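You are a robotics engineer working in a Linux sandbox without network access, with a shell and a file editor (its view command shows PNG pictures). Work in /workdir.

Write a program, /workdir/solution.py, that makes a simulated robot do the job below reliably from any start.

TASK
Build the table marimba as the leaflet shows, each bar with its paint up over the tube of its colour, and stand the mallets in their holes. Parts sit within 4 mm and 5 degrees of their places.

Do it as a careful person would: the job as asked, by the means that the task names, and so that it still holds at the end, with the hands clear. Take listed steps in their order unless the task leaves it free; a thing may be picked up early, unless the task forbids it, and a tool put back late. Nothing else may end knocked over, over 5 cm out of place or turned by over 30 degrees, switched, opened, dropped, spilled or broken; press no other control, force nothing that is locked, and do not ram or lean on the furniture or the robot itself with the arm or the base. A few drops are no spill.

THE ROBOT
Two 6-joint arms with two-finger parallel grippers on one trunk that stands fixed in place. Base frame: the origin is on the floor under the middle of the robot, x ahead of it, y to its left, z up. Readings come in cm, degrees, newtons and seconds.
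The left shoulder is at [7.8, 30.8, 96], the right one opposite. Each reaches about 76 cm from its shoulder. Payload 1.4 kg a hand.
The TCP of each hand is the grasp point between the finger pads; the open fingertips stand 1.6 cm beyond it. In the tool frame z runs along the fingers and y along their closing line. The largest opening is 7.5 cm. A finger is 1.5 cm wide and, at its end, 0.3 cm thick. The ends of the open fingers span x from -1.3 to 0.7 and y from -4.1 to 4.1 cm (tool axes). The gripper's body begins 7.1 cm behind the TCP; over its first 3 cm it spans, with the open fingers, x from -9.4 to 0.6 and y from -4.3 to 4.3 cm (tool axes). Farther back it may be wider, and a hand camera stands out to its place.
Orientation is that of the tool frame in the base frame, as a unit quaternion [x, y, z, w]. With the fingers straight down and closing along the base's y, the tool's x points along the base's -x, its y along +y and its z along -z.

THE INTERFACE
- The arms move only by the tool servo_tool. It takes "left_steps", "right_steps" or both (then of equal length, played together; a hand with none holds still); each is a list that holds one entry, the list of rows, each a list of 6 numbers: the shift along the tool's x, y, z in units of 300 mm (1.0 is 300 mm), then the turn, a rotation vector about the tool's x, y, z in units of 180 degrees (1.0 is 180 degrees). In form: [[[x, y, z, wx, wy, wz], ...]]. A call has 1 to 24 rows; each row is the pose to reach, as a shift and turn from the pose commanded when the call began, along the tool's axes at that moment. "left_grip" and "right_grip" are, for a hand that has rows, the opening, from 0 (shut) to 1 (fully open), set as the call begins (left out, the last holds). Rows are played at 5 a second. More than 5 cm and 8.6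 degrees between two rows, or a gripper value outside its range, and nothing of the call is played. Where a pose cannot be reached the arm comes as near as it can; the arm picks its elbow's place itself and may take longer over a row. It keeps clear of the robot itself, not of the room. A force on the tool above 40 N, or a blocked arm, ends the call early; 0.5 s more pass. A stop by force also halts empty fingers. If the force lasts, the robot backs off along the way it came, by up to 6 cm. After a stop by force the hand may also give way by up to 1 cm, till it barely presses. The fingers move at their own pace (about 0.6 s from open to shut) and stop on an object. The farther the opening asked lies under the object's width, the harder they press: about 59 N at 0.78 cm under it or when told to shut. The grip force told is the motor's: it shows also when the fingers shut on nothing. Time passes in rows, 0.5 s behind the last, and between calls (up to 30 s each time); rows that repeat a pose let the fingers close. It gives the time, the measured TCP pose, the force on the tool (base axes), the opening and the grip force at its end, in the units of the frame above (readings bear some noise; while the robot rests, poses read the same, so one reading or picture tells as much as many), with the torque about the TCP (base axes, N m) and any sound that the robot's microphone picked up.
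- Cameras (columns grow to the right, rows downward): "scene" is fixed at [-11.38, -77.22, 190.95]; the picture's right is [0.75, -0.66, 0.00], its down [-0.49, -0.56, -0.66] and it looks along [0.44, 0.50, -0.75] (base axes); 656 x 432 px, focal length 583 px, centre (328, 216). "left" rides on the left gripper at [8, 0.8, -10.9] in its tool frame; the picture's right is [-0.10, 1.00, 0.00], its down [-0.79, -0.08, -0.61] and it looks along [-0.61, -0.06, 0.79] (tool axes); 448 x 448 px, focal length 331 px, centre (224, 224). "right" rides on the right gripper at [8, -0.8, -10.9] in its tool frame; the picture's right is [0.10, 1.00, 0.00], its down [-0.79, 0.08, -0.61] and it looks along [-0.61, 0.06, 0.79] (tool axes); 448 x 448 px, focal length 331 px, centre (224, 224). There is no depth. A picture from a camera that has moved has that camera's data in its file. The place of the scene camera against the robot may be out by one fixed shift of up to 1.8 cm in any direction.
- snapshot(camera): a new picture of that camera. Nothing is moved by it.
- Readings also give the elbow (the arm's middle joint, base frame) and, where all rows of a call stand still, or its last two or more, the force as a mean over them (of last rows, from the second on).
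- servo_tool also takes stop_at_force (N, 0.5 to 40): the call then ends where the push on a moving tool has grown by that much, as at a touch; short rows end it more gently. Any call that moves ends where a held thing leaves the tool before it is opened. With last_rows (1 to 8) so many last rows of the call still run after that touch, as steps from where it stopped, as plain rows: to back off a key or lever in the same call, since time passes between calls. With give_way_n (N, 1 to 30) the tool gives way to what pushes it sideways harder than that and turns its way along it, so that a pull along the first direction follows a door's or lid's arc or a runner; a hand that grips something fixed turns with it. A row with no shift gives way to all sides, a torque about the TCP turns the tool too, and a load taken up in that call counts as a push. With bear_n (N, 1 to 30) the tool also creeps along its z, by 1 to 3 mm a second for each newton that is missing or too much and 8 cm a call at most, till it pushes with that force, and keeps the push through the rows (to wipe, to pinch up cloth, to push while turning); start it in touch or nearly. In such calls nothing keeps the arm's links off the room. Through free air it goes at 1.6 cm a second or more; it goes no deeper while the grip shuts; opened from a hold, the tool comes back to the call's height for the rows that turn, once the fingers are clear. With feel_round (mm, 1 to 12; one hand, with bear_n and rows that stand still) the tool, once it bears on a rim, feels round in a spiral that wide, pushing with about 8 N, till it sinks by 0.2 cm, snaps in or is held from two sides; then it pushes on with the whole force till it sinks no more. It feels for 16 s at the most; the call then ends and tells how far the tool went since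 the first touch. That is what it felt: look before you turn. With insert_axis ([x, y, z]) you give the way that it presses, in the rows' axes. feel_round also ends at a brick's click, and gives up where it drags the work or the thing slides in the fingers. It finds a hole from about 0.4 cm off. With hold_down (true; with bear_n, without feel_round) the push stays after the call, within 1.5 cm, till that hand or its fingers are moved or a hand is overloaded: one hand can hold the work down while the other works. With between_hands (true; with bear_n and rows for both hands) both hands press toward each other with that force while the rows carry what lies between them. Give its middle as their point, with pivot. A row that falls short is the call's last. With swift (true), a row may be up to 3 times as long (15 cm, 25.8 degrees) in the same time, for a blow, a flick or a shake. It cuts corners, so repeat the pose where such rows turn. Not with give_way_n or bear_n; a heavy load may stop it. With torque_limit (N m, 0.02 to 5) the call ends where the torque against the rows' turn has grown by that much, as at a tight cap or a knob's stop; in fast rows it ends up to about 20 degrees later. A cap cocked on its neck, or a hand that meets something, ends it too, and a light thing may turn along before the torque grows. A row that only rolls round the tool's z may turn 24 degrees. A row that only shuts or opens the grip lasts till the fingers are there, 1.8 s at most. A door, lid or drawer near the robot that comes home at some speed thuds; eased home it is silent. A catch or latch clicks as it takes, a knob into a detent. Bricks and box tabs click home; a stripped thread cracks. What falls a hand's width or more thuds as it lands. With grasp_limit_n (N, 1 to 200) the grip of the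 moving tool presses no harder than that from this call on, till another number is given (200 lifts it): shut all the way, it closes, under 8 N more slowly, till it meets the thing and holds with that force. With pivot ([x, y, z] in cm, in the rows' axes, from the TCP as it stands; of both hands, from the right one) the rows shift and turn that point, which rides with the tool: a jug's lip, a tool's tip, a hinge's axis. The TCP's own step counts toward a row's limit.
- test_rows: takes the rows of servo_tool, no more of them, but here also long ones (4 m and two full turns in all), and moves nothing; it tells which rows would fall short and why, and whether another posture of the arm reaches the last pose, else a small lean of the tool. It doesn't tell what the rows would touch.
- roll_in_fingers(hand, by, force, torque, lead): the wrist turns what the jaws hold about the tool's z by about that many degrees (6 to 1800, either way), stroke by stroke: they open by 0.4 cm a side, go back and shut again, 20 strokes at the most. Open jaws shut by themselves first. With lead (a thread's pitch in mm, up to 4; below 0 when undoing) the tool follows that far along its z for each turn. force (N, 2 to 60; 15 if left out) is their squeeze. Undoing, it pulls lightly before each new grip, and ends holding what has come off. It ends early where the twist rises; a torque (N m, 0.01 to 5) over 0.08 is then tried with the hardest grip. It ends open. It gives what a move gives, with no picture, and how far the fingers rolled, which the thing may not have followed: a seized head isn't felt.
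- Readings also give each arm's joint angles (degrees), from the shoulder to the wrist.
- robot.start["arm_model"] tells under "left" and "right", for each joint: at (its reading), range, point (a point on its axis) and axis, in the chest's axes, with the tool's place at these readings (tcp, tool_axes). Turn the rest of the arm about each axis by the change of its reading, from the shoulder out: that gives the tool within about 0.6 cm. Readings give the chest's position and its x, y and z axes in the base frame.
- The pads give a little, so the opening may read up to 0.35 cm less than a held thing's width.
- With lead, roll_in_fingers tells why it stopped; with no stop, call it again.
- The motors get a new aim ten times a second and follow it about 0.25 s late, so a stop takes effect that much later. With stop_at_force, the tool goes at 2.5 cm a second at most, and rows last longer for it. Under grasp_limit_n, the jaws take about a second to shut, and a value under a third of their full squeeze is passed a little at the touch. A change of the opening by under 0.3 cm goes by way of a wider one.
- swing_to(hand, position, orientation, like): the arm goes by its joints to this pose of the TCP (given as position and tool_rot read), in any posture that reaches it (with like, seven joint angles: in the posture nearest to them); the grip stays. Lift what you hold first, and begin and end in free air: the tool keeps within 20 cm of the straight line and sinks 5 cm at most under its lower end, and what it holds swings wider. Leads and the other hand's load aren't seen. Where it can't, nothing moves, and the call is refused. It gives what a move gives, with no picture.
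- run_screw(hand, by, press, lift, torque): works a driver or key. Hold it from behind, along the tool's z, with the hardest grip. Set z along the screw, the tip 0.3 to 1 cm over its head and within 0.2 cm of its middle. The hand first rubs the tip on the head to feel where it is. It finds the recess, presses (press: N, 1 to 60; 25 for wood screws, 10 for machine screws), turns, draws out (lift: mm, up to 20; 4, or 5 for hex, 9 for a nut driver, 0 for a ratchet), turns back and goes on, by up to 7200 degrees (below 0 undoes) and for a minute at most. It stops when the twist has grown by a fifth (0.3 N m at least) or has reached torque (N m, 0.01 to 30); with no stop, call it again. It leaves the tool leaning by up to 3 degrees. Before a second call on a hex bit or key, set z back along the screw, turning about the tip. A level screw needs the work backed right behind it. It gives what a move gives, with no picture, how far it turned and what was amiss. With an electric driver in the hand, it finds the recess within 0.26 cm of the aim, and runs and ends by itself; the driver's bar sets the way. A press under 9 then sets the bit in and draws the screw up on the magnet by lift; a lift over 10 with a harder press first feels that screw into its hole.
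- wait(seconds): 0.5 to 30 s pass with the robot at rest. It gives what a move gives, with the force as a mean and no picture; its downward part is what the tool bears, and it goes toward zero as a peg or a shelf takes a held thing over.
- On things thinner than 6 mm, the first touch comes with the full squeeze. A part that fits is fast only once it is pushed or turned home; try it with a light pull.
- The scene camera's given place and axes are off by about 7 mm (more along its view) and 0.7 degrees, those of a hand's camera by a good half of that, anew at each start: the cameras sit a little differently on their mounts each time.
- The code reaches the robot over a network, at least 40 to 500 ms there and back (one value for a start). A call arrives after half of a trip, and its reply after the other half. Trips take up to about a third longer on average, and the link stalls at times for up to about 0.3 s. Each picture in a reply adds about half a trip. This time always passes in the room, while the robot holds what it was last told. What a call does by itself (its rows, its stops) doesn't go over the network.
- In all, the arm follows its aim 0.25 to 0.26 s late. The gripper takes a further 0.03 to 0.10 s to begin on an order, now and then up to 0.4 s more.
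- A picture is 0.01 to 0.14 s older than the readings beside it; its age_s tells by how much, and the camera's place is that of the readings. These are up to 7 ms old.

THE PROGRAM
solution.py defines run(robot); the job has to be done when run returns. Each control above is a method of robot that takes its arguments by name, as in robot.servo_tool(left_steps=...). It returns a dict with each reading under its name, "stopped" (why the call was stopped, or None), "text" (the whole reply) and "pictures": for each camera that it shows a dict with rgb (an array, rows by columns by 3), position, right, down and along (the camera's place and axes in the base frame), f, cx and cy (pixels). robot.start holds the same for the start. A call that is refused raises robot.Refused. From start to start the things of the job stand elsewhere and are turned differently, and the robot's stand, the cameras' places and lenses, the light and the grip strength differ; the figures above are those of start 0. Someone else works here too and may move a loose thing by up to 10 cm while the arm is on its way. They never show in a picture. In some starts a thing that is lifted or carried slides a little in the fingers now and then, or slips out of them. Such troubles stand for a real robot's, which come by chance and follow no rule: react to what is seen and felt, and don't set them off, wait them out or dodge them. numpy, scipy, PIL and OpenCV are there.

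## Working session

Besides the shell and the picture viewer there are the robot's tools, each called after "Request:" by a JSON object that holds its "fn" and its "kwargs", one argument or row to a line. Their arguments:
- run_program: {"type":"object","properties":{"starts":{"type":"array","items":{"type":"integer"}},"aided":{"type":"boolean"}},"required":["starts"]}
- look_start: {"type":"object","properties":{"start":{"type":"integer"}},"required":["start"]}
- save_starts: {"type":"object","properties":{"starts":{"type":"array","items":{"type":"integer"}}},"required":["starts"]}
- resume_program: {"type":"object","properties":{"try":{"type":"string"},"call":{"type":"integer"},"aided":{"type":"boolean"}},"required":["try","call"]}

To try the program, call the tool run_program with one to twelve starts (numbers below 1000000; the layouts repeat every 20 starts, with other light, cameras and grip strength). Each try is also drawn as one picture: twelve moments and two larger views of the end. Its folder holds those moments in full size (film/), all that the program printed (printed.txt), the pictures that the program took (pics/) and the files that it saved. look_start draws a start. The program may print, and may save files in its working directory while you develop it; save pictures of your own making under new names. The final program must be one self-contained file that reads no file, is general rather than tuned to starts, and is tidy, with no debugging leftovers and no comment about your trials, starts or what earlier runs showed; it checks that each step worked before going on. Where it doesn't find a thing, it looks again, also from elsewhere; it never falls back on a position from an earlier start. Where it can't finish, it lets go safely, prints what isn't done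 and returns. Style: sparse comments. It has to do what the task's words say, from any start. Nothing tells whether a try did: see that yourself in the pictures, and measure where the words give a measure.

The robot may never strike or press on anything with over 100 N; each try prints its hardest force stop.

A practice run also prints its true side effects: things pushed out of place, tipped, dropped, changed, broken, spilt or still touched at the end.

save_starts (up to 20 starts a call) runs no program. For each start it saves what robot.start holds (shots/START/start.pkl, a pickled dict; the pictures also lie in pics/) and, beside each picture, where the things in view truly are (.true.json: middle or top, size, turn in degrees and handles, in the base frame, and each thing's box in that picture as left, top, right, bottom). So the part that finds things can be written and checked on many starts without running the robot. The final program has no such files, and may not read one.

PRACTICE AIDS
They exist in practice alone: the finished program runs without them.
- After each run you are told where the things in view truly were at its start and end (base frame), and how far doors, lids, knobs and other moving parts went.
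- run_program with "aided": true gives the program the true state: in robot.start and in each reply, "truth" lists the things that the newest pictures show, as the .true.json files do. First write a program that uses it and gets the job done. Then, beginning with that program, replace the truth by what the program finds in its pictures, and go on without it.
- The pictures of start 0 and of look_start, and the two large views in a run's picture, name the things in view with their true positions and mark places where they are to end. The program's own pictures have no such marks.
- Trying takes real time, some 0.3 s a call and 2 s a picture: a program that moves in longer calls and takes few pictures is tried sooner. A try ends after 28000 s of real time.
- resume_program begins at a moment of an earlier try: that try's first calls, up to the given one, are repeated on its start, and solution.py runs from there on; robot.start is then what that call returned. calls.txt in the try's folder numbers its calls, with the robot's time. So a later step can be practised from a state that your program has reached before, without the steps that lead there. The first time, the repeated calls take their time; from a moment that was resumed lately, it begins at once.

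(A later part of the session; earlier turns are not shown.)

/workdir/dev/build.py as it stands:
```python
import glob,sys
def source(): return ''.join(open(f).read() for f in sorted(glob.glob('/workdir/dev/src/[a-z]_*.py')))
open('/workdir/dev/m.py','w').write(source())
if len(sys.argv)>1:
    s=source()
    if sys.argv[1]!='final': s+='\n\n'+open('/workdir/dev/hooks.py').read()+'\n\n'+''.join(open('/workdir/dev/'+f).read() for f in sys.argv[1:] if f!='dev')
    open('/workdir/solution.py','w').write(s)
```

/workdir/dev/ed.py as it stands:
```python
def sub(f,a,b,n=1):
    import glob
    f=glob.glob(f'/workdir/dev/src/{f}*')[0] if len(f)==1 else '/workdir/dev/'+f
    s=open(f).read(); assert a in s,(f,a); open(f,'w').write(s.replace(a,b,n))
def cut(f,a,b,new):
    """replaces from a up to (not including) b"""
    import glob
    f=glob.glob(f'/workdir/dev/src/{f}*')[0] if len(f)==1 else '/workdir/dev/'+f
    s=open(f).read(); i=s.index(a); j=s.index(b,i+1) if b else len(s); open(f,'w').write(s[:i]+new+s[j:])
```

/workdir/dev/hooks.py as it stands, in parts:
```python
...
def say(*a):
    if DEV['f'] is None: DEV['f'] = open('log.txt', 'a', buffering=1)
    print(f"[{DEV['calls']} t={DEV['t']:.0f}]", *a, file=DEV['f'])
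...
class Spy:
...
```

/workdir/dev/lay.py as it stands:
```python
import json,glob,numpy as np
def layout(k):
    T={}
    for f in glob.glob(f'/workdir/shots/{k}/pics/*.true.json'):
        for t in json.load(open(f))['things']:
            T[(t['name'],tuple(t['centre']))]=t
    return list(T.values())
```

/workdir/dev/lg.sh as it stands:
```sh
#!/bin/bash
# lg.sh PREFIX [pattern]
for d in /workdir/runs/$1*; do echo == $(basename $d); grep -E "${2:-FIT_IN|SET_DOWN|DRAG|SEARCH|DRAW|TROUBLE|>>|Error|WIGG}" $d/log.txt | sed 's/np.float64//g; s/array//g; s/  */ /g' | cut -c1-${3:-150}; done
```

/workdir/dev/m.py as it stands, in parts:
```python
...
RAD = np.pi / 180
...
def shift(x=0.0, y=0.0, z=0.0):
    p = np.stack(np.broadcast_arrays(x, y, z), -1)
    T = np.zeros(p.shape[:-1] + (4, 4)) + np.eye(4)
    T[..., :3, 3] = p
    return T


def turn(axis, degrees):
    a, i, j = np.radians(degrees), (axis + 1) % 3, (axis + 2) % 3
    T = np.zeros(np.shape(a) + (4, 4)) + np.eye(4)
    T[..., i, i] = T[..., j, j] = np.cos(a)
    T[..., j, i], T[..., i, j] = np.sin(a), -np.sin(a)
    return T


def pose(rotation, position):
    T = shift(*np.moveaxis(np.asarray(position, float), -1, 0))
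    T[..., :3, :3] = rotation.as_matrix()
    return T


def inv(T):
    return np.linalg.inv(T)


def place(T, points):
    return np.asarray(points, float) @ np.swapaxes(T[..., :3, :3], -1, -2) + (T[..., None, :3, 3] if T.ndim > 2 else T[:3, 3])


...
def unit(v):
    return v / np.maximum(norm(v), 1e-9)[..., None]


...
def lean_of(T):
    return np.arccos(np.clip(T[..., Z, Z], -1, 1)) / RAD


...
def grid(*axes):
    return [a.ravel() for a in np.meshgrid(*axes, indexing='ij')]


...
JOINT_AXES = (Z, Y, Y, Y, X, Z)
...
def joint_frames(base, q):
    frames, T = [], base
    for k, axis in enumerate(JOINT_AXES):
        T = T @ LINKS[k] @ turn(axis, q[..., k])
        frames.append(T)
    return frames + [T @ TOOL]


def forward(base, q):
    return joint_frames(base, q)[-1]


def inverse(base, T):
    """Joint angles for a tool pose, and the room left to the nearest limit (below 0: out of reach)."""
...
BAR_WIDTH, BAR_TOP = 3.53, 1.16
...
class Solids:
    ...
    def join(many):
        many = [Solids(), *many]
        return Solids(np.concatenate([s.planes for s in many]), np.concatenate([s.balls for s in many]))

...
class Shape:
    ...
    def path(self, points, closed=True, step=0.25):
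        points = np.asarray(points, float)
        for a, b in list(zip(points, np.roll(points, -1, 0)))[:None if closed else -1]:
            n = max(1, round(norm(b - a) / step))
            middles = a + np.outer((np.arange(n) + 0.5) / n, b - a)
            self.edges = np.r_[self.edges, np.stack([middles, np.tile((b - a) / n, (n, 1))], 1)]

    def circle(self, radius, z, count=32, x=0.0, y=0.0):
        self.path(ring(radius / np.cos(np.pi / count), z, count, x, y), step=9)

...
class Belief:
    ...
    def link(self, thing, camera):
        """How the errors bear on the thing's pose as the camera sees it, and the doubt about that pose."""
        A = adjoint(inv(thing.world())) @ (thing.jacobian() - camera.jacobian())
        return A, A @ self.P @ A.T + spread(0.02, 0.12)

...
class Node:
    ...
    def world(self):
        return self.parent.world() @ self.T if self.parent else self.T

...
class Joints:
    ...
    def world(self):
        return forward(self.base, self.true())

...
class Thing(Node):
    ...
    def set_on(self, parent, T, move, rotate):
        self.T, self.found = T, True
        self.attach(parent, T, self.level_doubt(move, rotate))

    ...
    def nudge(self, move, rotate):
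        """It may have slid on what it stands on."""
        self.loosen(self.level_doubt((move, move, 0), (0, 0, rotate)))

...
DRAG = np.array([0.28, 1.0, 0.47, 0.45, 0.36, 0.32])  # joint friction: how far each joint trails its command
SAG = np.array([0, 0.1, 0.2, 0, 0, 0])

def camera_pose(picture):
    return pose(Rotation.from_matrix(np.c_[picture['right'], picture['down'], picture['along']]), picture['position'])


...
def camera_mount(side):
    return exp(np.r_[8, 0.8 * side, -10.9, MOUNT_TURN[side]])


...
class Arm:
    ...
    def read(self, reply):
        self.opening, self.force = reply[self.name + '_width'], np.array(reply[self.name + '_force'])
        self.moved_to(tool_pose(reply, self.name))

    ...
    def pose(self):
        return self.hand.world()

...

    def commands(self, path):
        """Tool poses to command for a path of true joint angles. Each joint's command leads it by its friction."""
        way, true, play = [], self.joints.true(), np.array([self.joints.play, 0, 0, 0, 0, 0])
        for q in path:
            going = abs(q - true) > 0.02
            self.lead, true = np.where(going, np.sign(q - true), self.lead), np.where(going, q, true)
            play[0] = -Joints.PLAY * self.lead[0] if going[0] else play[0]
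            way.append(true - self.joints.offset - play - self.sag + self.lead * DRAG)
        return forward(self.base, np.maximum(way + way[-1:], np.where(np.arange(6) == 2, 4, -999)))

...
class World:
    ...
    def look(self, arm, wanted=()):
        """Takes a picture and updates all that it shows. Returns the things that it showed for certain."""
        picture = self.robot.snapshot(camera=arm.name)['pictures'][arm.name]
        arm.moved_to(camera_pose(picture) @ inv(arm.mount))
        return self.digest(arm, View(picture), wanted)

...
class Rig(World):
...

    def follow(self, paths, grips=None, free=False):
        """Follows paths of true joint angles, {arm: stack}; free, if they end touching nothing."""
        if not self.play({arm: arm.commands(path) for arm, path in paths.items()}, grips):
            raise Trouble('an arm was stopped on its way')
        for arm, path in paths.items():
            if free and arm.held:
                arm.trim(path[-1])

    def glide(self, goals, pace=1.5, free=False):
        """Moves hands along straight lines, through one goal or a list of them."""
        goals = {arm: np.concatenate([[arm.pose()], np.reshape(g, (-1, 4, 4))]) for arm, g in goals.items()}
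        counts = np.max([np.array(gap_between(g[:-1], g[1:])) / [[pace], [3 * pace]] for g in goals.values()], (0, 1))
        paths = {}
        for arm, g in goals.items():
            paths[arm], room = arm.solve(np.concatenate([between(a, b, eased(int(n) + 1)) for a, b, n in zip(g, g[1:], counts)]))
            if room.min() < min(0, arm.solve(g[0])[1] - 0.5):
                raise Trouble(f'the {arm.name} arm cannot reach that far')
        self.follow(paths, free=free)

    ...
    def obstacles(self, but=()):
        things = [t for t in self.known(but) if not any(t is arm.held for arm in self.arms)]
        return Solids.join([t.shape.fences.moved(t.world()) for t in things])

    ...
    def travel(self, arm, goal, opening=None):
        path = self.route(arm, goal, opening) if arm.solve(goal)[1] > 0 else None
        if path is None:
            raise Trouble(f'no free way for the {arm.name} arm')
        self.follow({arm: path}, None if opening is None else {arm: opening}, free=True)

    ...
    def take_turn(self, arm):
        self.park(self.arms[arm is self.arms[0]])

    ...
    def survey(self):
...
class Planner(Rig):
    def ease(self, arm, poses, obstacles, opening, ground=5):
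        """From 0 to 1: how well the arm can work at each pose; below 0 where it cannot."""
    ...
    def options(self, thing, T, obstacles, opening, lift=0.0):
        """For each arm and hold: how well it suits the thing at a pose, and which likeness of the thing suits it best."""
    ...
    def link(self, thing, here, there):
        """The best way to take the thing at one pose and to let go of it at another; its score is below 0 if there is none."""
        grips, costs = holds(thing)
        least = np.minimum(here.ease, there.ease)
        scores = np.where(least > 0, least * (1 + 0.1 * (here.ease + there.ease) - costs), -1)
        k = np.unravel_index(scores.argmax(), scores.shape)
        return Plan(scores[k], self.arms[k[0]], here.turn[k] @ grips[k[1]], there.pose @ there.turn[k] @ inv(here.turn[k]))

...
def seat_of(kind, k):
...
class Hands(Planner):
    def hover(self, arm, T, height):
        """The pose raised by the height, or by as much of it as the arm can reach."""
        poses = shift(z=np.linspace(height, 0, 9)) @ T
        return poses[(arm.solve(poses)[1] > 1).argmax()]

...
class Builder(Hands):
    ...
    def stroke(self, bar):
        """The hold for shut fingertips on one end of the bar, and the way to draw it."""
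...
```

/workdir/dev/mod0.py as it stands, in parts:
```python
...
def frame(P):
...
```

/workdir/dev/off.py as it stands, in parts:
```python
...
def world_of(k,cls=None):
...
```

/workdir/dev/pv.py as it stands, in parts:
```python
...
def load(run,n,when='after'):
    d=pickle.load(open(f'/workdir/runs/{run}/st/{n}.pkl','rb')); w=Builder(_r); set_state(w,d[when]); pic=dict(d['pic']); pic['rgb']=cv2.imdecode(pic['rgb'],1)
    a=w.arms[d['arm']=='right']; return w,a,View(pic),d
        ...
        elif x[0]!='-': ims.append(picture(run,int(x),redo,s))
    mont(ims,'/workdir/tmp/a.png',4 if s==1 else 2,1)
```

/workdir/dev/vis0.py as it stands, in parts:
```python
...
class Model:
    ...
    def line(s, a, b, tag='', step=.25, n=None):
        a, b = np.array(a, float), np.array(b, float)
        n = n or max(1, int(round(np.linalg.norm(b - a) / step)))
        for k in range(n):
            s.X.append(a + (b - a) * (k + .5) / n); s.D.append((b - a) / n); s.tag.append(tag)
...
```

Request:
{"fn": "run_program", "kwargs": {
  "starts": [0]
}}

```text
start 0: the program ran to its end; ended at 136 s after 88 calls; force stops 0; side effects: none; picture: runs/018_start0/film.png
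truly, at the start (base frame, cm): marimba frame middle [63.3, -0.7, 80.5], turned -99.0 degrees; pin rail middle [44.7, -1.2, 76.2], turned -94.0 degrees; marimba mallet middle [38.4, 13.9, 76.6], turned -3.0 degrees; pin rail middle [49.2, -1.0, 76.2], turned -90.0 degrees; marimba mallet middle [37.8, -10.4, 76.6], turned -5.0 degrees; red-rimmed bamboo tube middle [45.0, 32.7, 78.2], turned -89.0 degrees; red-tipped marimba bar middle [64.4, 35.8, 74.9], turned 2.0 degrees; orange-rimmed bamboo tube middle [44.0, 25.2, 77.8], turned -90.0 degrees; orange-tipped marimba bar middle [72.7, -38.0, 74.9], turned 9.0 degrees; yellow-rimmed bamboo tube middle [44.0, -38.4, 77.4], turned -90.0 degrees; yellow-tipped marimba bar middle [50.6, 35.3, 74.9], turned 1.0 degrees; green-rimmed bamboo tube middle [42.5, 48.1, 77.2], turned -69.0 degrees; green-tipped marimba bar middle [72.1, 34.0, 74.9], turned -10.0 degrees; teal-rimmed bamboo tube middle [38.6, -26.9, 76.9], turned -80.0 degrees; teal-tipped marimba bar middle [50.4, -34.3, 74.9], turned 3.0 degrees; blue-rimmed bamboo tube middle [39.2, 30.8, 76.6], turned -90.0 degrees
truly, at the end (base frame, cm): marimba frame middle [63.3, -0.7, 80.5], turned -99.0 degrees; pin rail middle [44.7, -1.2, 76.2], turned -94.0 degrees; marimba mallet middle [38.4, 13.9, 76.6], turned -3.0 degrees; pin rail middle [49.2, -1.0, 76.2], turned -90.0 degrees; marimba mallet middle [37.8, -10.4, 76.6], turned -5.0 degrees; red-rimmed bamboo tube middle [45.0, 32.7, 78.2], turned -89.0 degrees; red-tipped marimba bar middle [64.4, 35.8, 74.9], turned 2.0 degrees; orange-rimmed bamboo tube middle [44.0, 25.2, 77.8], turned -90.0 degrees; orange-tipped marimba bar middle [72.7, -38.0, 74.9], turned 9.0 degrees; yellow-rimmed bamboo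 tube middle [43.7, -38.0, 77.4], turned -89.0 degrees; yellow-tipped marimba bar middle [50.6, 35.3, 74.9], turned 1.0 degrees; green-rimmed bamboo tube middle [42.5, 48.1, 77.2], turned -69.0 degrees; green-tipped marimba bar middle [72.1, 34.0, 74.9], turned -10.0 degrees; teal-rimmed bamboo tube middle [38.6, -26.9, 76.9], turned -80.0 degrees; teal-tipped marimba bar middle [50.8, -34.9, 74.9], turned 2.0 degrees; blue-rimmed bamboo tube middle [39.2, 30.8, 76.6], turned -90.0 degrees
```

```bash
cd /workdir/dev; ./lg.sh 018 "STROKE|TROUBLE|>>|Error" 170 | head -30
```

```text
== 018_start0
[29 t=50] STROKE 1.5 35 0 0 1 end moved [ 1.11 0.16 -0.13] hand [ 0.38 -0.12 -0.09] [ 2. -1.2 0.9]
[31 t=53] STROKE 1.5 35 0 0 2 end moved [ 0.95 0.36 -0.13] hand [-0.7 0.1 -0.08] [ 0.5 -0.3 1.3]
[40 t=64] STROKE 3 35 0 0 1 end moved [-0. 0. -0.01] hand [ 1.87 -0.4 -0.79] [1.6 0.5 5.5]
[42 t=68] STROKE 3 35 0 0 2 end moved [-0.47 0.04 -0.01] hand [ 0.9 -0.17 -0.54] [2.4 0. 2.3]
[51 t=82] STROKE 2 35 90 0 1 end moved [ 0.06 -0.74 0.09] hand [ 2.03 -1.95 1.17] [ 0.4 -3.9 8.2]
[53 t=87] STROKE 2 35 90 0 2 end moved [ 0.04 -0.72 0.09] hand [ 0.65 -0.27 0.47] [ 0. -1.7 7.6]
[62 t=100] STROKE 2 35 0 2.0 1 end moved [ 0.34 -0.07 -0.02] hand [ 1.29 -0.31 -0.07] [-0.2 0.3 5.7]
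[64 t=104] STROKE 2 35 0 2.0 2 end moved [ 0.26 -0.13 -0.01] hand [ 0.28 -0.2 -0. ] [1. 0. 3.3]
[73 t=114] STROKE 2 10 0 0 1 end moved [ 0. 0.02 -0. ] hand [-0.1 0.03 -0.01] [1.8 0.3 7. ]
[75 t=117] STROKE 2 10 0 0 2 end moved [ 0. 0.01 -0.01] hand [-0.15 0.03 -0.01] [1.4 0.1 9.2]
[84 t=130] STROKE 2 55 0 0 1 end moved [-0.24 -0.04 -0.02] hand [ 1.45 -0.46 1. ] [2. 0.4 4.5]
[86 t=134] STROKE 2 55 0 0 2 end moved [-0.34 0.13 -0.03] hand [ 1.03 -0.04 1.28] [ 2.4 -0.5 5.3]
```

```bash
cd /workdir/dev && cat > mv.py <<'E'
import pickle,glob,numpy as np
exec(open('/workdir/dev/m.py').read()); np.set_printoptions(suppress=True,precision=2,linewidth=200)
def moves(pat):
    out=[]
    for f in sorted(glob.glob(f'/workdir/runs/{pat}/moves.pkl')):
        h=open(f,'rb')
        while True:
            try: r=pickle.load(h)
            except EOFError: break
            for n,d in r.items(): d.update(arm=n,run=f.split('/')[-2]); out.append(d)
    return out
def jac(q,side):
    fr=joint_frames(shift(6,30*side,96),q); p=fr[-1][:3,3]
    return np.array([np.r_[np.cross(T[:3,a],p-T[:3,3])/100,T[:3,a]] for T,a in zip(fr,JOINT_AXES)]).T
if __name__=='__main__':
  for pat in ('017*','018*'):
   for arm in ('left','right'):
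    M=[m for m in moves(pat) if m['ok'] and m['arm']==arm and not m['grip']]
    if len(M)<20: continue
    A=[];b=[]
    for m in M:
        J=jac(m['q1'],1 if arm=='left' else -1); G=np.linalg.inv(J.T)[:3]; e=(m['q1']-m['c'][-1])*RAD
        if np.abs(G).max()<15: A.append(np.c_[G*e,G]); b.append(m['F'])
    A=np.concatenate(A); b=np.concatenate(b); x=np.linalg.lstsq(A,b,rcond=None)[0]
    print(pat,arm,len(b),'K',x[:6],'bias',x[6:],'res',(A@x-b).std(),b.std())
E
python mv.py
```

```text
017* left 738 K [14.88 12.56  3.47  1.01  0.6  -5.08] bias [-0.27 -0.24 -0.2  -0.13 -0.16 -0.22] res 0.8832605451791358 1.0573429384532687
017* right 459 K [ 23.64  20.78  11.44   3.54 -21.33  -4.61] bias [-0.17 -5.5  -5.42 -5.38 -0.09 -0.09] res 0.7092595505571043 1.1151800842647364
018* right 93 K [ 33.25  29.78  21.44  -0.39 -11.71 -35.45] bias [ 0.2   0.68  0.87  1.22 -0.08  0.11] res 1.4020250271132007 2.48221608512622
```

```bash
cd /workdir/dev && cat > r3.py <<'E'
from mv import *
for m in moves('018*'):
    if m['arm']=='right' and m['call']>24 and m['F'][2]>1.2 and m['ok']:
        J=jac(m['q1'],-1); print(m['call'],'q',m['q1'].round(0),'e',m['q1']-m['c'][-1],'F',m['F'],'JtF',J[:3].T@m['F'])
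E
python r3.py
```

```text
26 q [-15.  38.  98.   5.   1.  -3.] e [ 0.39 -1.76 -0.03 -0.93  0.28 -0.34] F [-1.4  0.7  3.9] JtF [ 0.17 -1.5  -0.54 -0.14  0.08 -0.02]
29 q [-14.  35. 104.   1.   1.  -2.] e [-0.28 -0.08 -0.29 -2.94  0.2  -0.2 ] F [ 0.5 -0.3  1.3] JtF [-0.08 -0.67 -0.6  -0.28 -0.02  0.  ]
37 q [-13.  41.  96.   1.   1.  -3.] e [-0.19 -2.55 -0.84 -2.8   0.27  0.1 ] F [-1.7  0.8  6. ] JtF [ 0.2  -2.49 -1.08 -0.39  0.1  -0.03]
38 q [-14.  41.  98.  -2.   2.  -3.] e [ 0.27 -1.71 -1.47 -5.28 -0.09 -0.31] F [1.6 0.5 5.5] JtF [ 0.42 -2.87 -2.21 -1.03  0.16 -0.05]
40 q [-14.  39. 101.  -3.   1.  -3.] e [ 0.12 -0.13 -1.48 -4.72  0.4  -0.23] F [2.4 0.  2.3] JtF [ 0.26 -1.51 -1.61 -0.78  0.1  -0.03]
48 q [-21.  39. 106.  -8.   7. -87.] e [-0.41 -2.54 -0.86 -3.49  0.44 -0.5 ] F [-0.3 -0.9  6.9] JtF [-0.46 -3.23 -2.1  -1.1   0.16 -0.21]
49 q [-23.  38. 109. -11.   6. -87.] e [-0.61 -1.98 -2.04 -5.52  0.24 -1.1 ] F [ 0.4 -3.9  8.2] JtF [-1.77 -4.11 -3.16 -1.64 -0.27 -0.3 ]
51 q [-22.  37. 112. -11.   7. -86.] e [-0.56 -1.68 -1.82 -4.64  0.4  -0.89] F [ 0.  -1.7  7.6] JtF [-0.77 -3.48 -2.4  -1.28  0.08 -0.24]
59 q [-15.  39.  97.   4.   1.  -3.] e [ 0.32 -2.35 -0.32 -0.64 -0.27 -0.32] F [-2.1  0.7  5.8] JtF [ 0.08 -2.27 -0.85 -0.23  0.05 -0.02]
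60 q [-15.  38. 100.   0.   1.  -3.] e [ 0.26 -1.72 -1.27 -2.99 -0.22 -0.23] F [-0.2  0.3  5.7] JtF [ 0.12 -2.56 -1.58 -0.67  0.06 -0.02]
62 q [-15.  36. 103.  -1.   1.  -3.] e [ 0.1   0.03 -1.37 -3.68  0.41 -0.23] F [1.  0.  3.3] JtF [ 0.12 -1.66 -1.35 -0.62  0.05 -0.02]
70 q [-15.  55.  57.  56.   1.  -4.] e [ 0.29 -2.93 -0.73  2.72  0.25  0.31] F [-1.1  0.4  8.5] JtF [ 0.05 -3.65 -1.63  0.24  0.06 -0.01]
71 q [-15.  53.  61.  52.   1.  -3.] e [ 0.28 -0.91 -1.19  1.19 -0.29 -0.31] F [1.8 0.3 7. ] JtF [ 0.35 -3.5  -2.29 -0.5   0.16 -0.05]
73 q [-15.  51.  65.  48.   1.  -3.] e [-0.37 -2.55 -1.55 -0.56  0.38 -0.14] F [1.4 0.1 9.2] JtF [ 0.21 -4.42 -2.75 -0.52  0.12 -0.04]
81 q [-15.  41. 116. -40.   2.  -3.] e [ 0.29 -1.88 -0.31 -3.76 -0.22 -0.67] F [-0.4  0.1  3.8] JtF [-0.   -1.69 -0.95 -0.67  0.01 -0.01]
82 q [-15.  40. 119. -42.   1.  -3.] e [ 0.17 -1.78 -1.55 -5.37  0.29 -0.58] F [2.  0.4 4.5] JtF [ 0.42 -2.38 -1.99 -1.15  0.15 -0.05]
84 q [-15.  40. 121. -45.   2.  -3.] e [-0.17 -1.55 -1.91 -6.65 -0.15 -0.69] F [ 2.4 -0.5  5.3] JtF [ 0.04 -2.83 -2.43 -1.4   0.02 -0.02]
```

```bash
cd /workdir/dev && cat > e_.py <<'E'
from ed import *
sub('e',"SAG = np.array","STIFFNESS = np.array([140, 140, 140, 17.5, 17.5, 17.5])  # N cm for each degree\nSAG = np.array")
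sub('e','''    def commands(self, path):
        """Tool poses to command for a path of true joint angles. Each joint's command leads it by its friction."""''','''    def strain(self, q, push):
        """How far the joints' commands must lie beyond the joints for the fingertips to push with a force."""
        *frames, tool = joint_frames(self.base, q)
        tip = place(tool, [0, 0, 1.6])
        return np.array([np.cross(tip - T[:3, 3], push) @ T[:3, axis] for T, axis in zip(frames, JOINT_AXES)]) / STIFFNESS

    def commands(self, path, push):
        """Tool poses to command for a path of true joint angles. Each joint's command leads it by its friction."""''')
sub('e',"- self.sag + self.lead * DRAG)","- self.sag + self.lead * DRAG + self.strain(q, push))")
sub('g','def follow(self, paths, grips=None, free=False):','def follow(self, paths, grips=None, free=False, push=(0, 0, 0)):')
sub('g','arm.commands(path)','arm.commands(path, push)')
sub('g','def glide(self, goals, pace=1.5, free=False):','def glide(self, goals, pace=1.5, free=False, push=(0, 0, 0)):')
sub('g','self.follow(paths, free=free)','self.follow(paths, free=free, push=push)')
E
python e_.py; cat > x_dr.py <<'E'
def run(robot):
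    w = Builder(Spy(robot)); w.survey()
    try:
      for k, N, mu in ((1, 4, .6), (3, 7, .6), (1, 8, .8), (3, 3, .6)):
        bar = w.bars[k]; arm, hold, way = w.stroke(bar); T0 = bar.world(); way = unit(way)
        w.take_turn(arm); w.travel(arm, w.hover(arm, T0 @ hold, 3), 0); w.look(arm); w.glide({arm: shift(z=1) @ bar.world() @ hold}); w.look(arm)
        P = bar.world() @ hold; T0 = bar.world(); tip = place(hold, [0, 0, 1.6])
        w.glide({arm: shift(z=-.1) @ P}, .4)
        for s in (0, 1, 2.5, 4):
            w.glide({arm: shift(*way * s) @ shift(z=-.1) @ P}, .4, push=N * (way * mu * (s > 0) - [0, 0, 1])); bar.nudge(1, 8); w.look(arm)
            say('STROKE', bar.name, N, mu, s, 'tilt', round(180 - lean_of(P)), 'bar', place(bar.world(), tip) - place(T0, tip), 'tip', place(arm.pose(), [0, 0, 1.6]) - place(P, [0, 0, 1.6]), arm.force)
        w.glide({arm: shift(*way * s) @ P}, .4); w.glide({arm: w.hover(arm, arm.pose(), 3)}); bar.nudge(1, 8); w.look(arm)
    except Exception: say(_tb.format_exc())
E
python build.py x_dr.py
```

```text
(no output)
```

Request:
{"fn": "run_program", "kwargs": {
  "starts": [0]
}}

```text
start 0: the program ran to its end; ended at 70 s after 45 calls; force stops 0; side effects: none; picture: runs/019_start0/film.png
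truly, at the start (base frame, cm): marimba frame middle [63.3, -0.7, 80.5], turned -99.0 degrees; pin rail middle [44.7, -1.2, 76.2], turned -94.0 degrees; marimba mallet middle [38.4, 13.9, 76.6], turned -3.0 degrees; pin rail middle [49.2, -1.0, 76.2], turned -90.0 degrees; marimba mallet middle [37.8, -10.4, 76.6], turned -5.0 degrees; red-rimmed bamboo tube middle [45.0, 32.7, 78.2], turned -89.0 degrees; red-tipped marimba bar middle [64.4, 35.8, 74.9], turned 2.0 degrees; orange-rimmed bamboo tube middle [44.0, 25.2, 77.8], turned -90.0 degrees; orange-tipped marimba bar middle [72.7, -38.0, 74.9], turned 9.0 degrees; yellow-rimmed bamboo tube middle [44.0, -38.4, 77.4], turned -90.0 degrees; yellow-tipped marimba bar middle [50.6, 35.3, 74.9], turned 1.0 degrees; green-rimmed bamboo tube middle [42.5, 48.1, 77.2], turned -69.0 degrees; green-tipped marimba bar middle [72.1, 34.0, 74.9], turned -10.0 degrees; teal-rimmed bamboo tube middle [38.6, -26.9, 76.9], turned -80.0 degrees; teal-tipped marimba bar middle [50.4, -34.3, 74.9], turned 3.0 degrees; blue-rimmed bamboo tube middle [39.2, 30.8, 76.6], turned -90.0 degrees
truly, at the end (base frame, cm): marimba frame middle [63.3, -0.7, 80.5], turned -99.0 degrees; pin rail middle [44.7, -1.2, 76.2], turned -94.0 degrees; marimba mallet middle [38.4, 13.9, 76.6], turned -3.0 degrees; pin rail middle [49.2, -1.0, 76.2], turned -90.0 degrees; marimba mallet middle [37.8, -10.4, 76.6], turned -5.0 degrees; red-rimmed bamboo tube middle [45.0, 32.7, 78.2], turned -89.0 degrees; red-tipped marimba bar middle [64.4, 35.8, 74.9], turned 2.0 degrees; orange-rimmed bamboo tube middle [44.0, 25.2, 77.8], turned -90.0 degrees; orange-tipped marimba bar middle [72.0, -37.0, 74.9], turned 12.0 degrees; yellow-rimmed bamboo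 tube middle [44.0, -38.4, 77.4], turned -90.0 degrees; yellow-tipped marimba bar middle [50.6, 35.3, 74.9], turned 1.0 degrees; green-rimmed bamboo tube middle [42.5, 48.1, 77.2], turned -69.0 degrees; green-tipped marimba bar middle [71.5, 33.9, 74.9], turned -8.0 degrees; teal-rimmed bamboo tube middle [38.6, -26.9, 76.9], turned -80.0 degrees; teal-tipped marimba bar middle [50.4, -34.3, 74.9], turned 3.0 degrees; blue-rimmed bamboo tube middle [39.2, 30.8, 76.6], turned -90.0 degrees
```

```bash
cd /workdir/dev; ./lg.sh 019 "STROKE|stroke|TROUBLE|>>|Error" 170 | head -30
```

```text
== 019_start0
[19 t=33] stroke 0.330987450919646 [-12.45 3.74 0. ] (([-1.98, 68.02, 41.71, 25.27, 0.2 , 0.2 ]), (16.90032849590189))
[27 t=45] STROKE orange bar 4 0.6 0 tilt 45 bar [-0.03 -0.03 0. ] tip [-0.06 0.09 0.03] [-2.2 -0.1 5.5]
[29 t=47] STROKE orange bar 4 0.6 1 tilt 45 bar [-0.5 0.1 -0. ] tip [-1.29 0.36 0.05] [ 3.6 -1.5 3.9]
[31 t=49] STROKE orange bar 4 0.6 2.5 tilt 45 bar [-1.38 0.51 -0.01] tip [-2.71 0.89 0.03] [ 2.3 -1.3 4.3]
[33 t=51] STROKE orange bar 4 0.6 4 tilt 45 bar [-1.07 0.82 -0.03] tip [-5.49 1.26 -1.19] [ 0.4 -1.3 3.1]
[36 t=54] stroke 0.15404577597489874 [-12.87 -1.81 0. ] (([ 8.37, 75.56, 28.38, 32.91, -14.25, -59.72]), (7.869773480026261))
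[44 t=68] STROKE green bar 7 0.6 0 tilt 45 bar [-0.08 -0.02 0.06] tip [ 0.01 -0.04 -0.04] [-0.2 0.1 9. ]
[45 t=70] >> stops so far: 1
[45 t=70] >> stopped in row 4 (left hand): the arm was blocked (hand on something outside); the commanded pose is now the measured one
```

```bash
cd /workdir/dev && cat > r4.py <<'E'
exec(open('/workdir/dev/off.py').read().split("if __name__=='__main__':\n    print")[0])
def staged(k):
    w=world_of(k,Builder)
    for t in w.tubes+w.rails: t.set_on(w.frame,seat_of(t.kind,t.number).pose,0,0)
    return w
if __name__=='__main__':
  for k,i,side in ((14,3,1),(14,1,-1),(8,1,-1)):
    w=staged(k)
    for b in w.bars: b.found=False
    b=w.bars[i]; seat=seat_of('bar',i); ob=w.obstacles(); there=w.options(b,w.frame.world()@seat.pose,ob,BAR_WIDTH+.3,1.0)
    print(k,b.name,'there',there.ease.max(1))
    for r in (44,48,52,56,60,64,68):
        o=[]
        for a in (-90,-75,-60,-45,-30,0,30,45,60,75):
            T=w.table.world()@shift(6,30*side)@turn(Z,5*side)@shift(r)@turn(Z,a); h=w.options(b,T,ob,5.2); o.append(f'{max(w.link(b,h,there).score,0):.1f}/{max(h.ease.max(),0):.1f}')
        print(r,' '.join(o))
E
python build.py; python r4.py
```

```text
14 green bar there [ 0.99 -0.45]
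44 0.2/0.9 0.7/1.0 0.7/1.0 0.7/1.0 0.7/1.0 0.7/1.0 0.7/1.0 0.0/1.0 0.2/1.0 0.7/1.0
48 0.3/0.9 0.7/1.0 0.7/1.0 0.7/1.0 0.7/1.0 0.7/1.0 0.0/1.0 0.0/1.0 0.7/1.0 0.7/1.0
52 0.0/0.4 0.7/0.9 0.7/1.0 0.7/1.0 0.7/1.0 0.7/1.0 0.4/1.0 0.7/1.0 0.7/1.0 0.7/0.9
56 0.0/0.0 0.0/0.0 0.7/0.9 0.7/1.0 0.7/1.0 0.7/1.0 0.7/1.0 0.7/1.0 0.7/0.9 0.0/0.0
60 0.0/0.0 0.0/0.0 0.3/0.5 0.7/1.0 0.7/1.0 0.7/1.0 0.7/1.0 0.7/1.0 0.3/0.4 0.0/0.0
64 0.0/0.0 0.0/0.0 0.0/0.0 0.7/0.9 0.7/1.0 0.7/1.0 0.7/1.0 0.3/0.5 0.0/0.0 0.0/0.0
68 0.0/0.0 0.0/0.0 0.0/0.0 0.0/0.0 0.7/1.0 0.7/1.0 0.7/1.0 0.0/0.0 0.0/0.0 0.0/0.0
14 orange bar there [ 0.99 -3.45]
44 0.0/0.9 0.0/1.0 0.0/1.0 0.0/1.0 0.0/1.0 0.0/1.0 0.0/1.0 0.0/1.0 0.0/1.0 0.0/1.0
48 0.0/0.9 0.0/1.0 0.0/1.0 0.0/1.0 0.0/1.0 0.0/1.0 0.0/1.0 0.0/1.0 0.0/1.0 0.0/1.0
52 0.0/0.4 0.0/0.8 0.0/1.0 0.0/1.0 0.0/1.0 0.0/1.0 0.0/1.0 0.0/1.0 0.0/1.0 0.0/0.9
56 0.0/0.0 0.0/0.0 0.0/0.0 0.0/1.0 0.0/1.0 0.0/1.0 0.0/1.0 0.0/1.0 0.0/0.9 0.0/0.0
60 0.0/0.0 0.0/0.0 0.0/0.0 0.0/0.9 0.0/1.0 0.0/1.0 0.0/1.0 0.0/1.0 0.0/0.5 0.0/0.0
64 0.0/0.0 0.0/0.0 0.0/0.0 0.0/0.0 0.0/1.0 0.0/1.0 0.0/1.0 0.0/0.9 0.0/0.0 0.0/0.0
68 0.0/0.0 0.0/0.0 0.0/0.0 0.0/0.0 0.0/0.5 0.0/1.0 0.0/1.0 0.0/0.0 0.0/0.0 0.0/0.0
8 orange bar there [ 0.99 -3.88]
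44 0.0/0.9 0.0/1.0 0.0/1.0 0.0/1.0 0.0/1.0 0.0/1.0 0.0/1.0 0.0/1.0 0.0/1.0 0.0/1.0
48 0.0/0.9 0.0/1.0 0.0/1.0 0.0/1.0 0.0/1.0 0.0/1.0 0.0/1.0 0.0/1.0 0.0/1.0 0.0/1.0
52 0.0/0.4 0.0/0.9 0.0/1.0 0.0/1.0 0.0/1.0 0.0/1.0 0.0/1.0 0.0/1.0 0.0/1.0 0.0/0.9
56 0.0/0.0 0.0/0.0 0.0/0.9 0.0/1.0 0.0/1.0 0.0/1.0 0.0/1.0 0.0/1.0 0.0/0.9 0.0/0.0
60 0.0/0.0 0.0/0.0 0.0/0.5 0.0/1.0 0.0/1.0 0.0/1.0 0.0/1.0 0.0/1.0 0.0/0.5 0.0/0.0
64 0.0/0.0 0.0/0.0 0.0/0.0 0.0/0.9 0.0/1.0 0.0/1.0 0.0/1.0 0.0/0.9 0.0/0.0 0.0/0.0
68 0.0/0.0 0.0/0.0 0.0/0.0 0.0/0.0 0.0/1.0 0.0/1.0 0.0/1.0 0.0/0.0 0.0/0.0 0.0/0.0
```

```bash
cd /workdir/dev && cat > r5.py <<'E'
from mv import *
import matplotlib; matplotlib.use('Agg'); import matplotlib.pyplot as plt
M=[m for m in moves('01[789]*') if m['ok'] and not m['grip']]
fig,ax=plt.subplots(3,4,figsize=(15,10))
for j in range(4):
    for held,col in ((False,'b'),(True,'r')):
        S=[m for m in M if bool(m['held'])==held and forward(shift(6,0,96),m['q1'])[2,3]>77.5]
        d=np.array([m['q1'][j]-m['q0'][j] for m in S]); e=np.array([m['q1'][j]-m['c'][-1][j] for m in S]); u=np.array([m['c'][-1][j]-m['q0'][j] for m in S]); n=np.array([len(m['c']) for m in S])
        s=n<=3; ax[0,j].plot(u[s],e[s],col+'.',ms=4); ax[0,j].set_xlim(-4,4); ax[0,j].set_ylim(-2,2); ax[0,j].grid(True); ax[0,j].set_title(f'j{j} short: e vs cmd-q0')
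        s=(n>3); last=np.array([m['c'][-2][j]-m['c'][max(-4,-len(m['c']))][j] for m in S]); ax[1,j].plot(last[s],e[s],col+'.',ms=4); ax[1,j].set_xlim(-4,4); ax[1,j].set_ylim(-2,2); ax[1,j].grid(True); ax[1,j].set_title('long: e vs last steps')
        lev=np.array([jac(m['q1'],1)[2,j] if j else m['q1'][2] for m in S]); s=abs(d)>.3; ax[2,j].plot(lev[s],e[s],col+'.',ms=4); ax[2,j].set_ylim(-2,2); ax[2,j].grid(True); ax[2,j].set_title('e vs lever')
plt.tight_layout(); plt.savefig('/workdir/tmp/a.png',dpi=75)
E
python r5.py
```

```text
Traceback (most recent call last):
  File "/workdir/dev/r5.py", line 2, in <module>
    import matplotlib; matplotlib.use('Agg'); import matplotlib.pyplot as plt
    ^^^^^^^^^^^^^^^^^
ModuleNotFoundError: No module named 'matplotlib'
```

View /workdir/tmp/a.png

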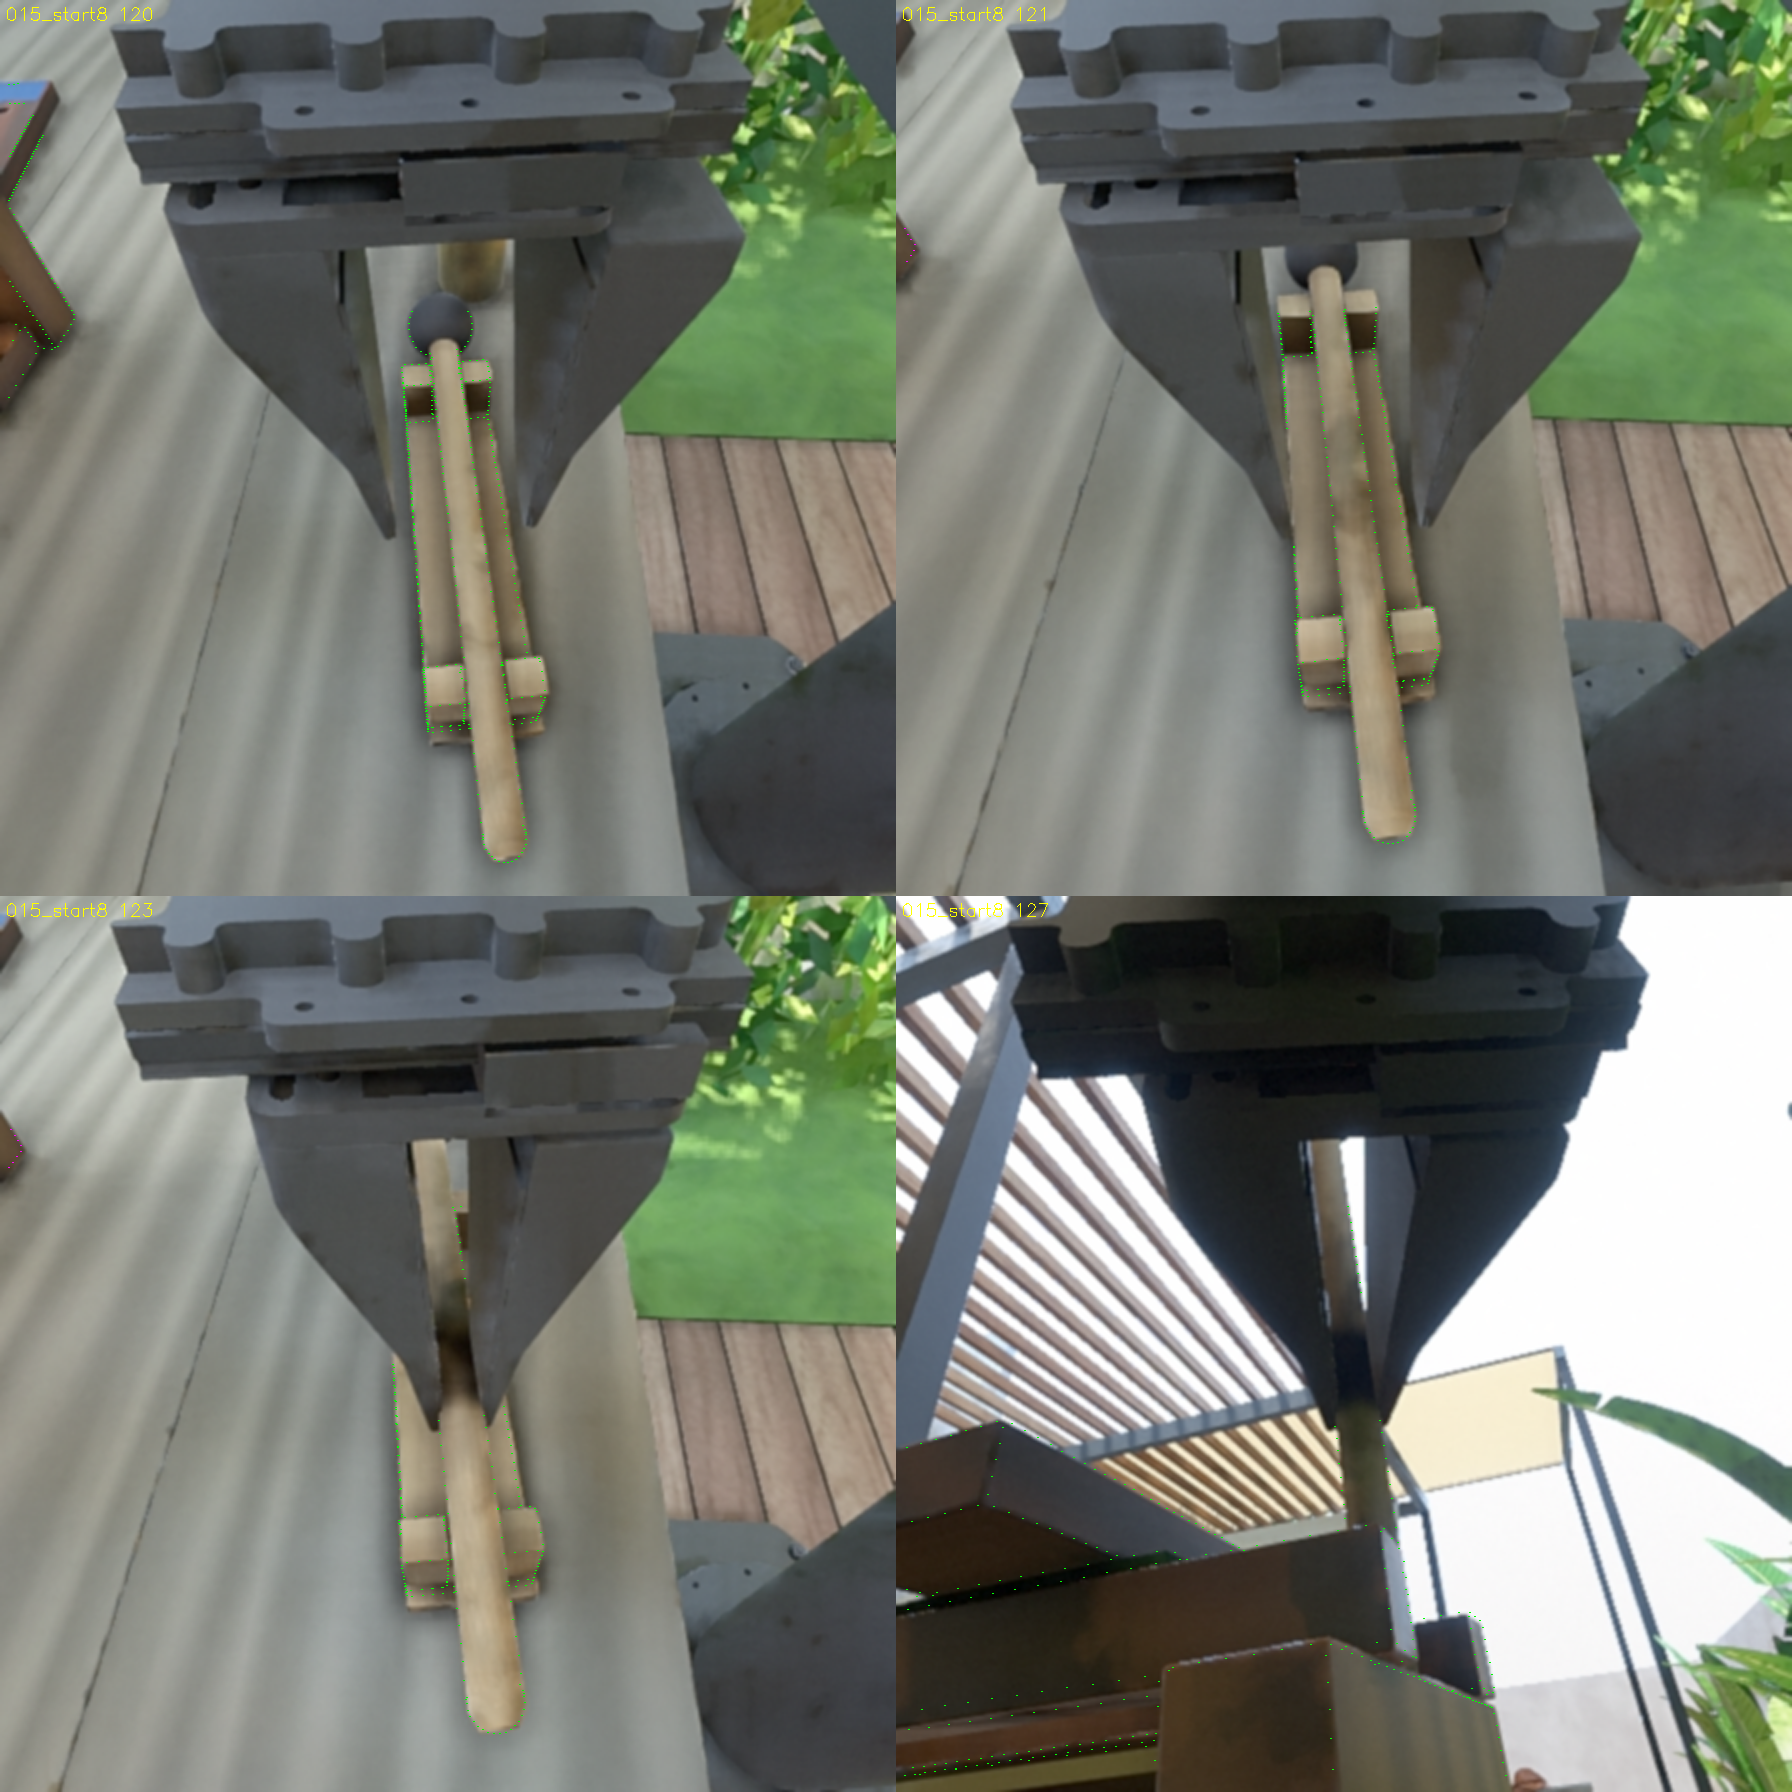

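```bash
cd /workdir/dev && cat > r5.py <<'E'
from mv import *
M=[m for m in moves('01[789]*') if m['ok'] and not m['grip']]
im=np.full((780,1200,3),255,np.uint8)
def plot(r,c,x,y,col,xl,t):
    x0,y0=c*300,r*260
    for g in (-1,0,1): cv2.line(im,(x0+5,int(y0+130-g*60)),(x0+295,int(y0+130-g*60)),(200,200,200))
    cv2.line(im,(x0+150,y0+10),(x0+150,y0+250),(200,200,200)); cv2.putText(im,t+str(xl),(x0+5,y0+14),0,.4,(0,0,0))
    for a,b in zip(x,y): cv2.circle(im,(int(x0+5+290*np.clip((a-xl[0])/(xl[1]-xl[0]),0,1)),int(y0+130-60*np.clip(b,-2,2))),1,col,-1)
for j in range(4):
    for held,col in ((False,(255,0,0)),(True,(0,0,255))):
        S=[m for m in M if bool(m['held'])==held and forward(shift(6,0,96),m['q1'])[2,3]>77.5]
        d=np.array([m['q1'][j]-m['q0'][j] for m in S]); e=np.array([m['q1'][j]-m['c'][-1][j] for m in S]); u=np.array([m['c'][-1][j]-m['q0'][j] for m in S]); n=np.array([len(m['c']) for m in S])
        s=n<=3; plot(0,j,u[s],e[s],col,(-4,4),f'j{j} short: e vs cmd-q0')
        s=(n>3); last=np.array([m['c'][-2][j]-m['c'][max(-4,-len(m['c']))][j] for m in S]); plot(1,j,last[s],e[s],col,(-4,4),'long: e vs last steps')
        lev=np.array([m['q1'][2] for m in S]); s=abs(d)>.3; plot(2,j,lev[s],e[s],col,(0,120),'e vs elbow')
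cv2.imwrite('/workdir/tmp/a.png',im)
E
python r5.py
```

```text
(no output)
```

View /workdir/tmp/a.png

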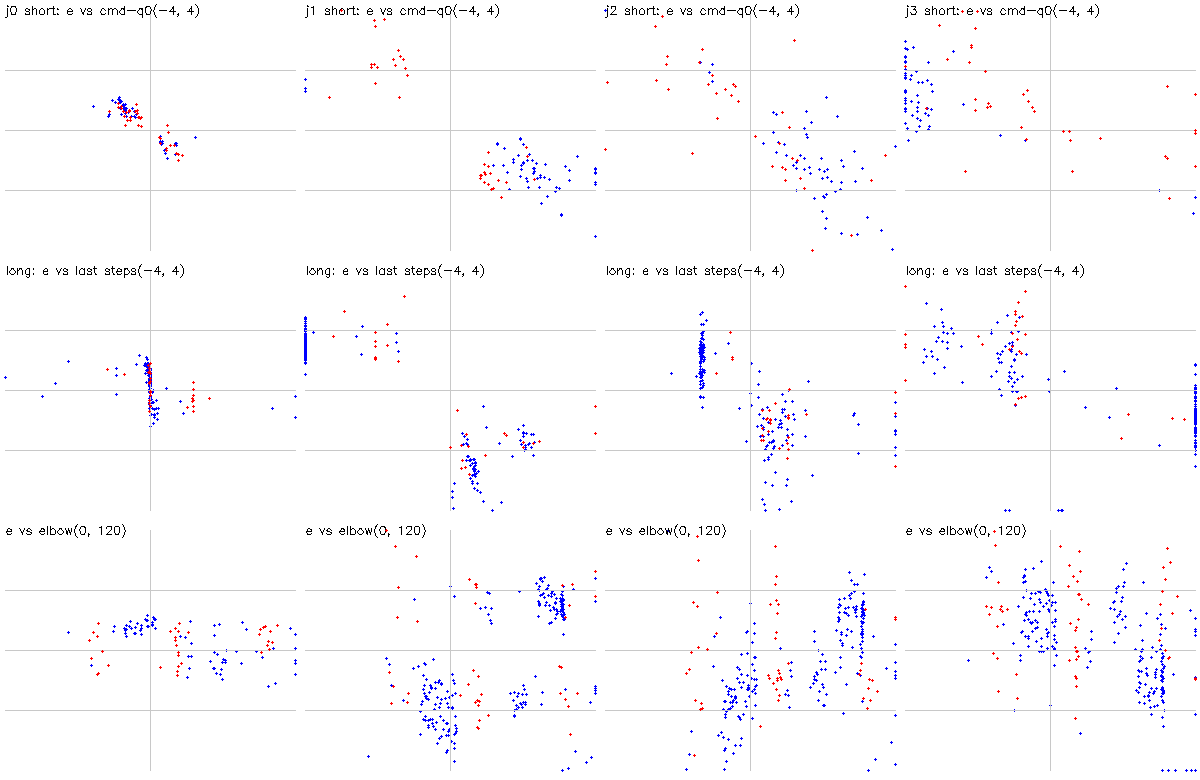

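```bash
cd /workdir/dev && cat > r6.py <<'E'
from mv import *
import os,sys
def precise(pat):
    out=[]
    for run in sorted(glob.glob(f'/workdir/runs/{pat}')):
        M=moves(os.path.basename(run)); P=[]
        for f in glob.glob(run+'/st/*.pkl'):
            d=pickle.load(open(f,'rb')); side=1 if d['arm']=='left' else -1
            P.append((d['calls'],d['arm'],inverse(shift(6,30*side,96),camera_pose(d['pic'])@inv(camera_mount(side)))[0]))
        for c,a,q in sorted(P,key=lambda p:p[0]):
            m=[m for m in M if m['arm']==a and m['call']<c]
            if m and m[-1]['ok'] and not m[-1]['grip'] and 'qp' not in m[-1]: m[-1]['qp']=q; out.append(m[-1])
    return out
if __name__=='__main__':
  S=precise(sys.argv[1]); print(len(S),'reply noise',np.std([m['q1']-m['qp'] for m in S],0),np.mean([m['q1']-m['qp'] for m in S],0))
  for arm in ('left','right'):
   for j in range(6):
    A=[];b=[]
    for m in S:
        c=np.r_[m['c0'][j],m['c'][:,j]]; d=np.diff(c); d=d[abs(d)>1e-3]
        if m['arm']!=arm or not len(d) or abs(m['qp'][j]-m['q0'][j])<.2: continue
        s=np.sign(d[-1]); run=0
        for x in d[::-1]:
            if np.sign(x)!=s: break
            run+=abs(x)
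        if len(d)>1 and run<2.2*DRAG[j] and run<abs(d).sum()-1e-6: continue
        lev=-jac(m['qp'],1)[2,j]*100/STIFFNESS[j]; h=m['held'] or ''
        A.append([s,1,lev*('bar' in h),lev*('mallet' in h),lev*('tube' in h),lev*('rail' in h),lev]); b.append(m['qp'][j]-m['c'][-1][j])
    A=np.array(A);b=np.array(b); wt=np.ones(len(b))
    for _ in range(10): x=np.linalg.lstsq(np.r_[A*wt[:,None],.05*np.eye(7)],np.r_[b*wt,np.zeros(7)],rcond=None)[0]; r=A@x-b; wt=1/np.sqrt(1+(r/.2)**2)
    print(arm,j,len(b),'drag,bias,bar,mallet,tube,rail,lever',x,'mad',round(1.48*np.median(abs(r)),2))
E
python r6.py '017*'
```

```text
156 reply noise [0.04 0.09 0.13 0.12 0.08 0.08] [-0.03 -0.02  0.02 -0.05  0.15  0.04]
left 0 81 drag,bias,bar,mallet,tube,rail,lever [-0.26  0.1   0.    0.    0.    0.    0.  ] mad 0.14
left 1 98 drag,bias,bar,mallet,tube,rail,lever [-0.87  0.3   0.36 -0.42  0.    0.   -0.1 ] mad 0.24
left 2 103 drag,bias,bar,mallet,tube,rail,lever [-0.57  0.59  0.07  1.73  0.    0.   -3.37] mad 0.36
left 3 108 drag,bias,bar,mallet,tube,rail,lever [-0.57 -0.3   0.28 -0.33  0.    0.    0.82] mad 0.4
left 4 47 drag,bias,bar,mallet,tube,rail,lever [-0.37 -0.16  0.36  0.04  0.    0.    0.68] mad 0.16
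left 5 33 drag,bias,bar,mallet,tube,rail,lever [-0.24 -0.05  0.15 -0.71  0.    0.    0.71] mad 0.13
right 0 30 drag,bias,bar,mallet,tube,rail,lever [-0.29  0.11  0.    0.    0.    0.    0.  ] mad 0.16
right 1 38 drag,bias,bar,mallet,tube,rail,lever [-0.24 -0.24  0.    0.    0.    0.   -1.14] mad 0.18
right 2 35 drag,bias,bar,mallet,tube,rail,lever [-0.1  -0.1   0.    0.    0.    0.   -0.56] mad 0.29
right 3 38 drag,bias,bar,mallet,tube,rail,lever [-0.92  0.92  0.    0.    0.    0.   -2.05] mad 0.33
right 4 20 drag,bias,bar,mallet,tube,rail,lever [-0.1   0.1   0.    0.    0.    0.   -0.66] mad 0.08
right 5 20 drag,bias,bar,mallet,tube,rail,lever [-0.19 -0.11  0.    0.    0.    0.   -0.16] mad 0.1
```

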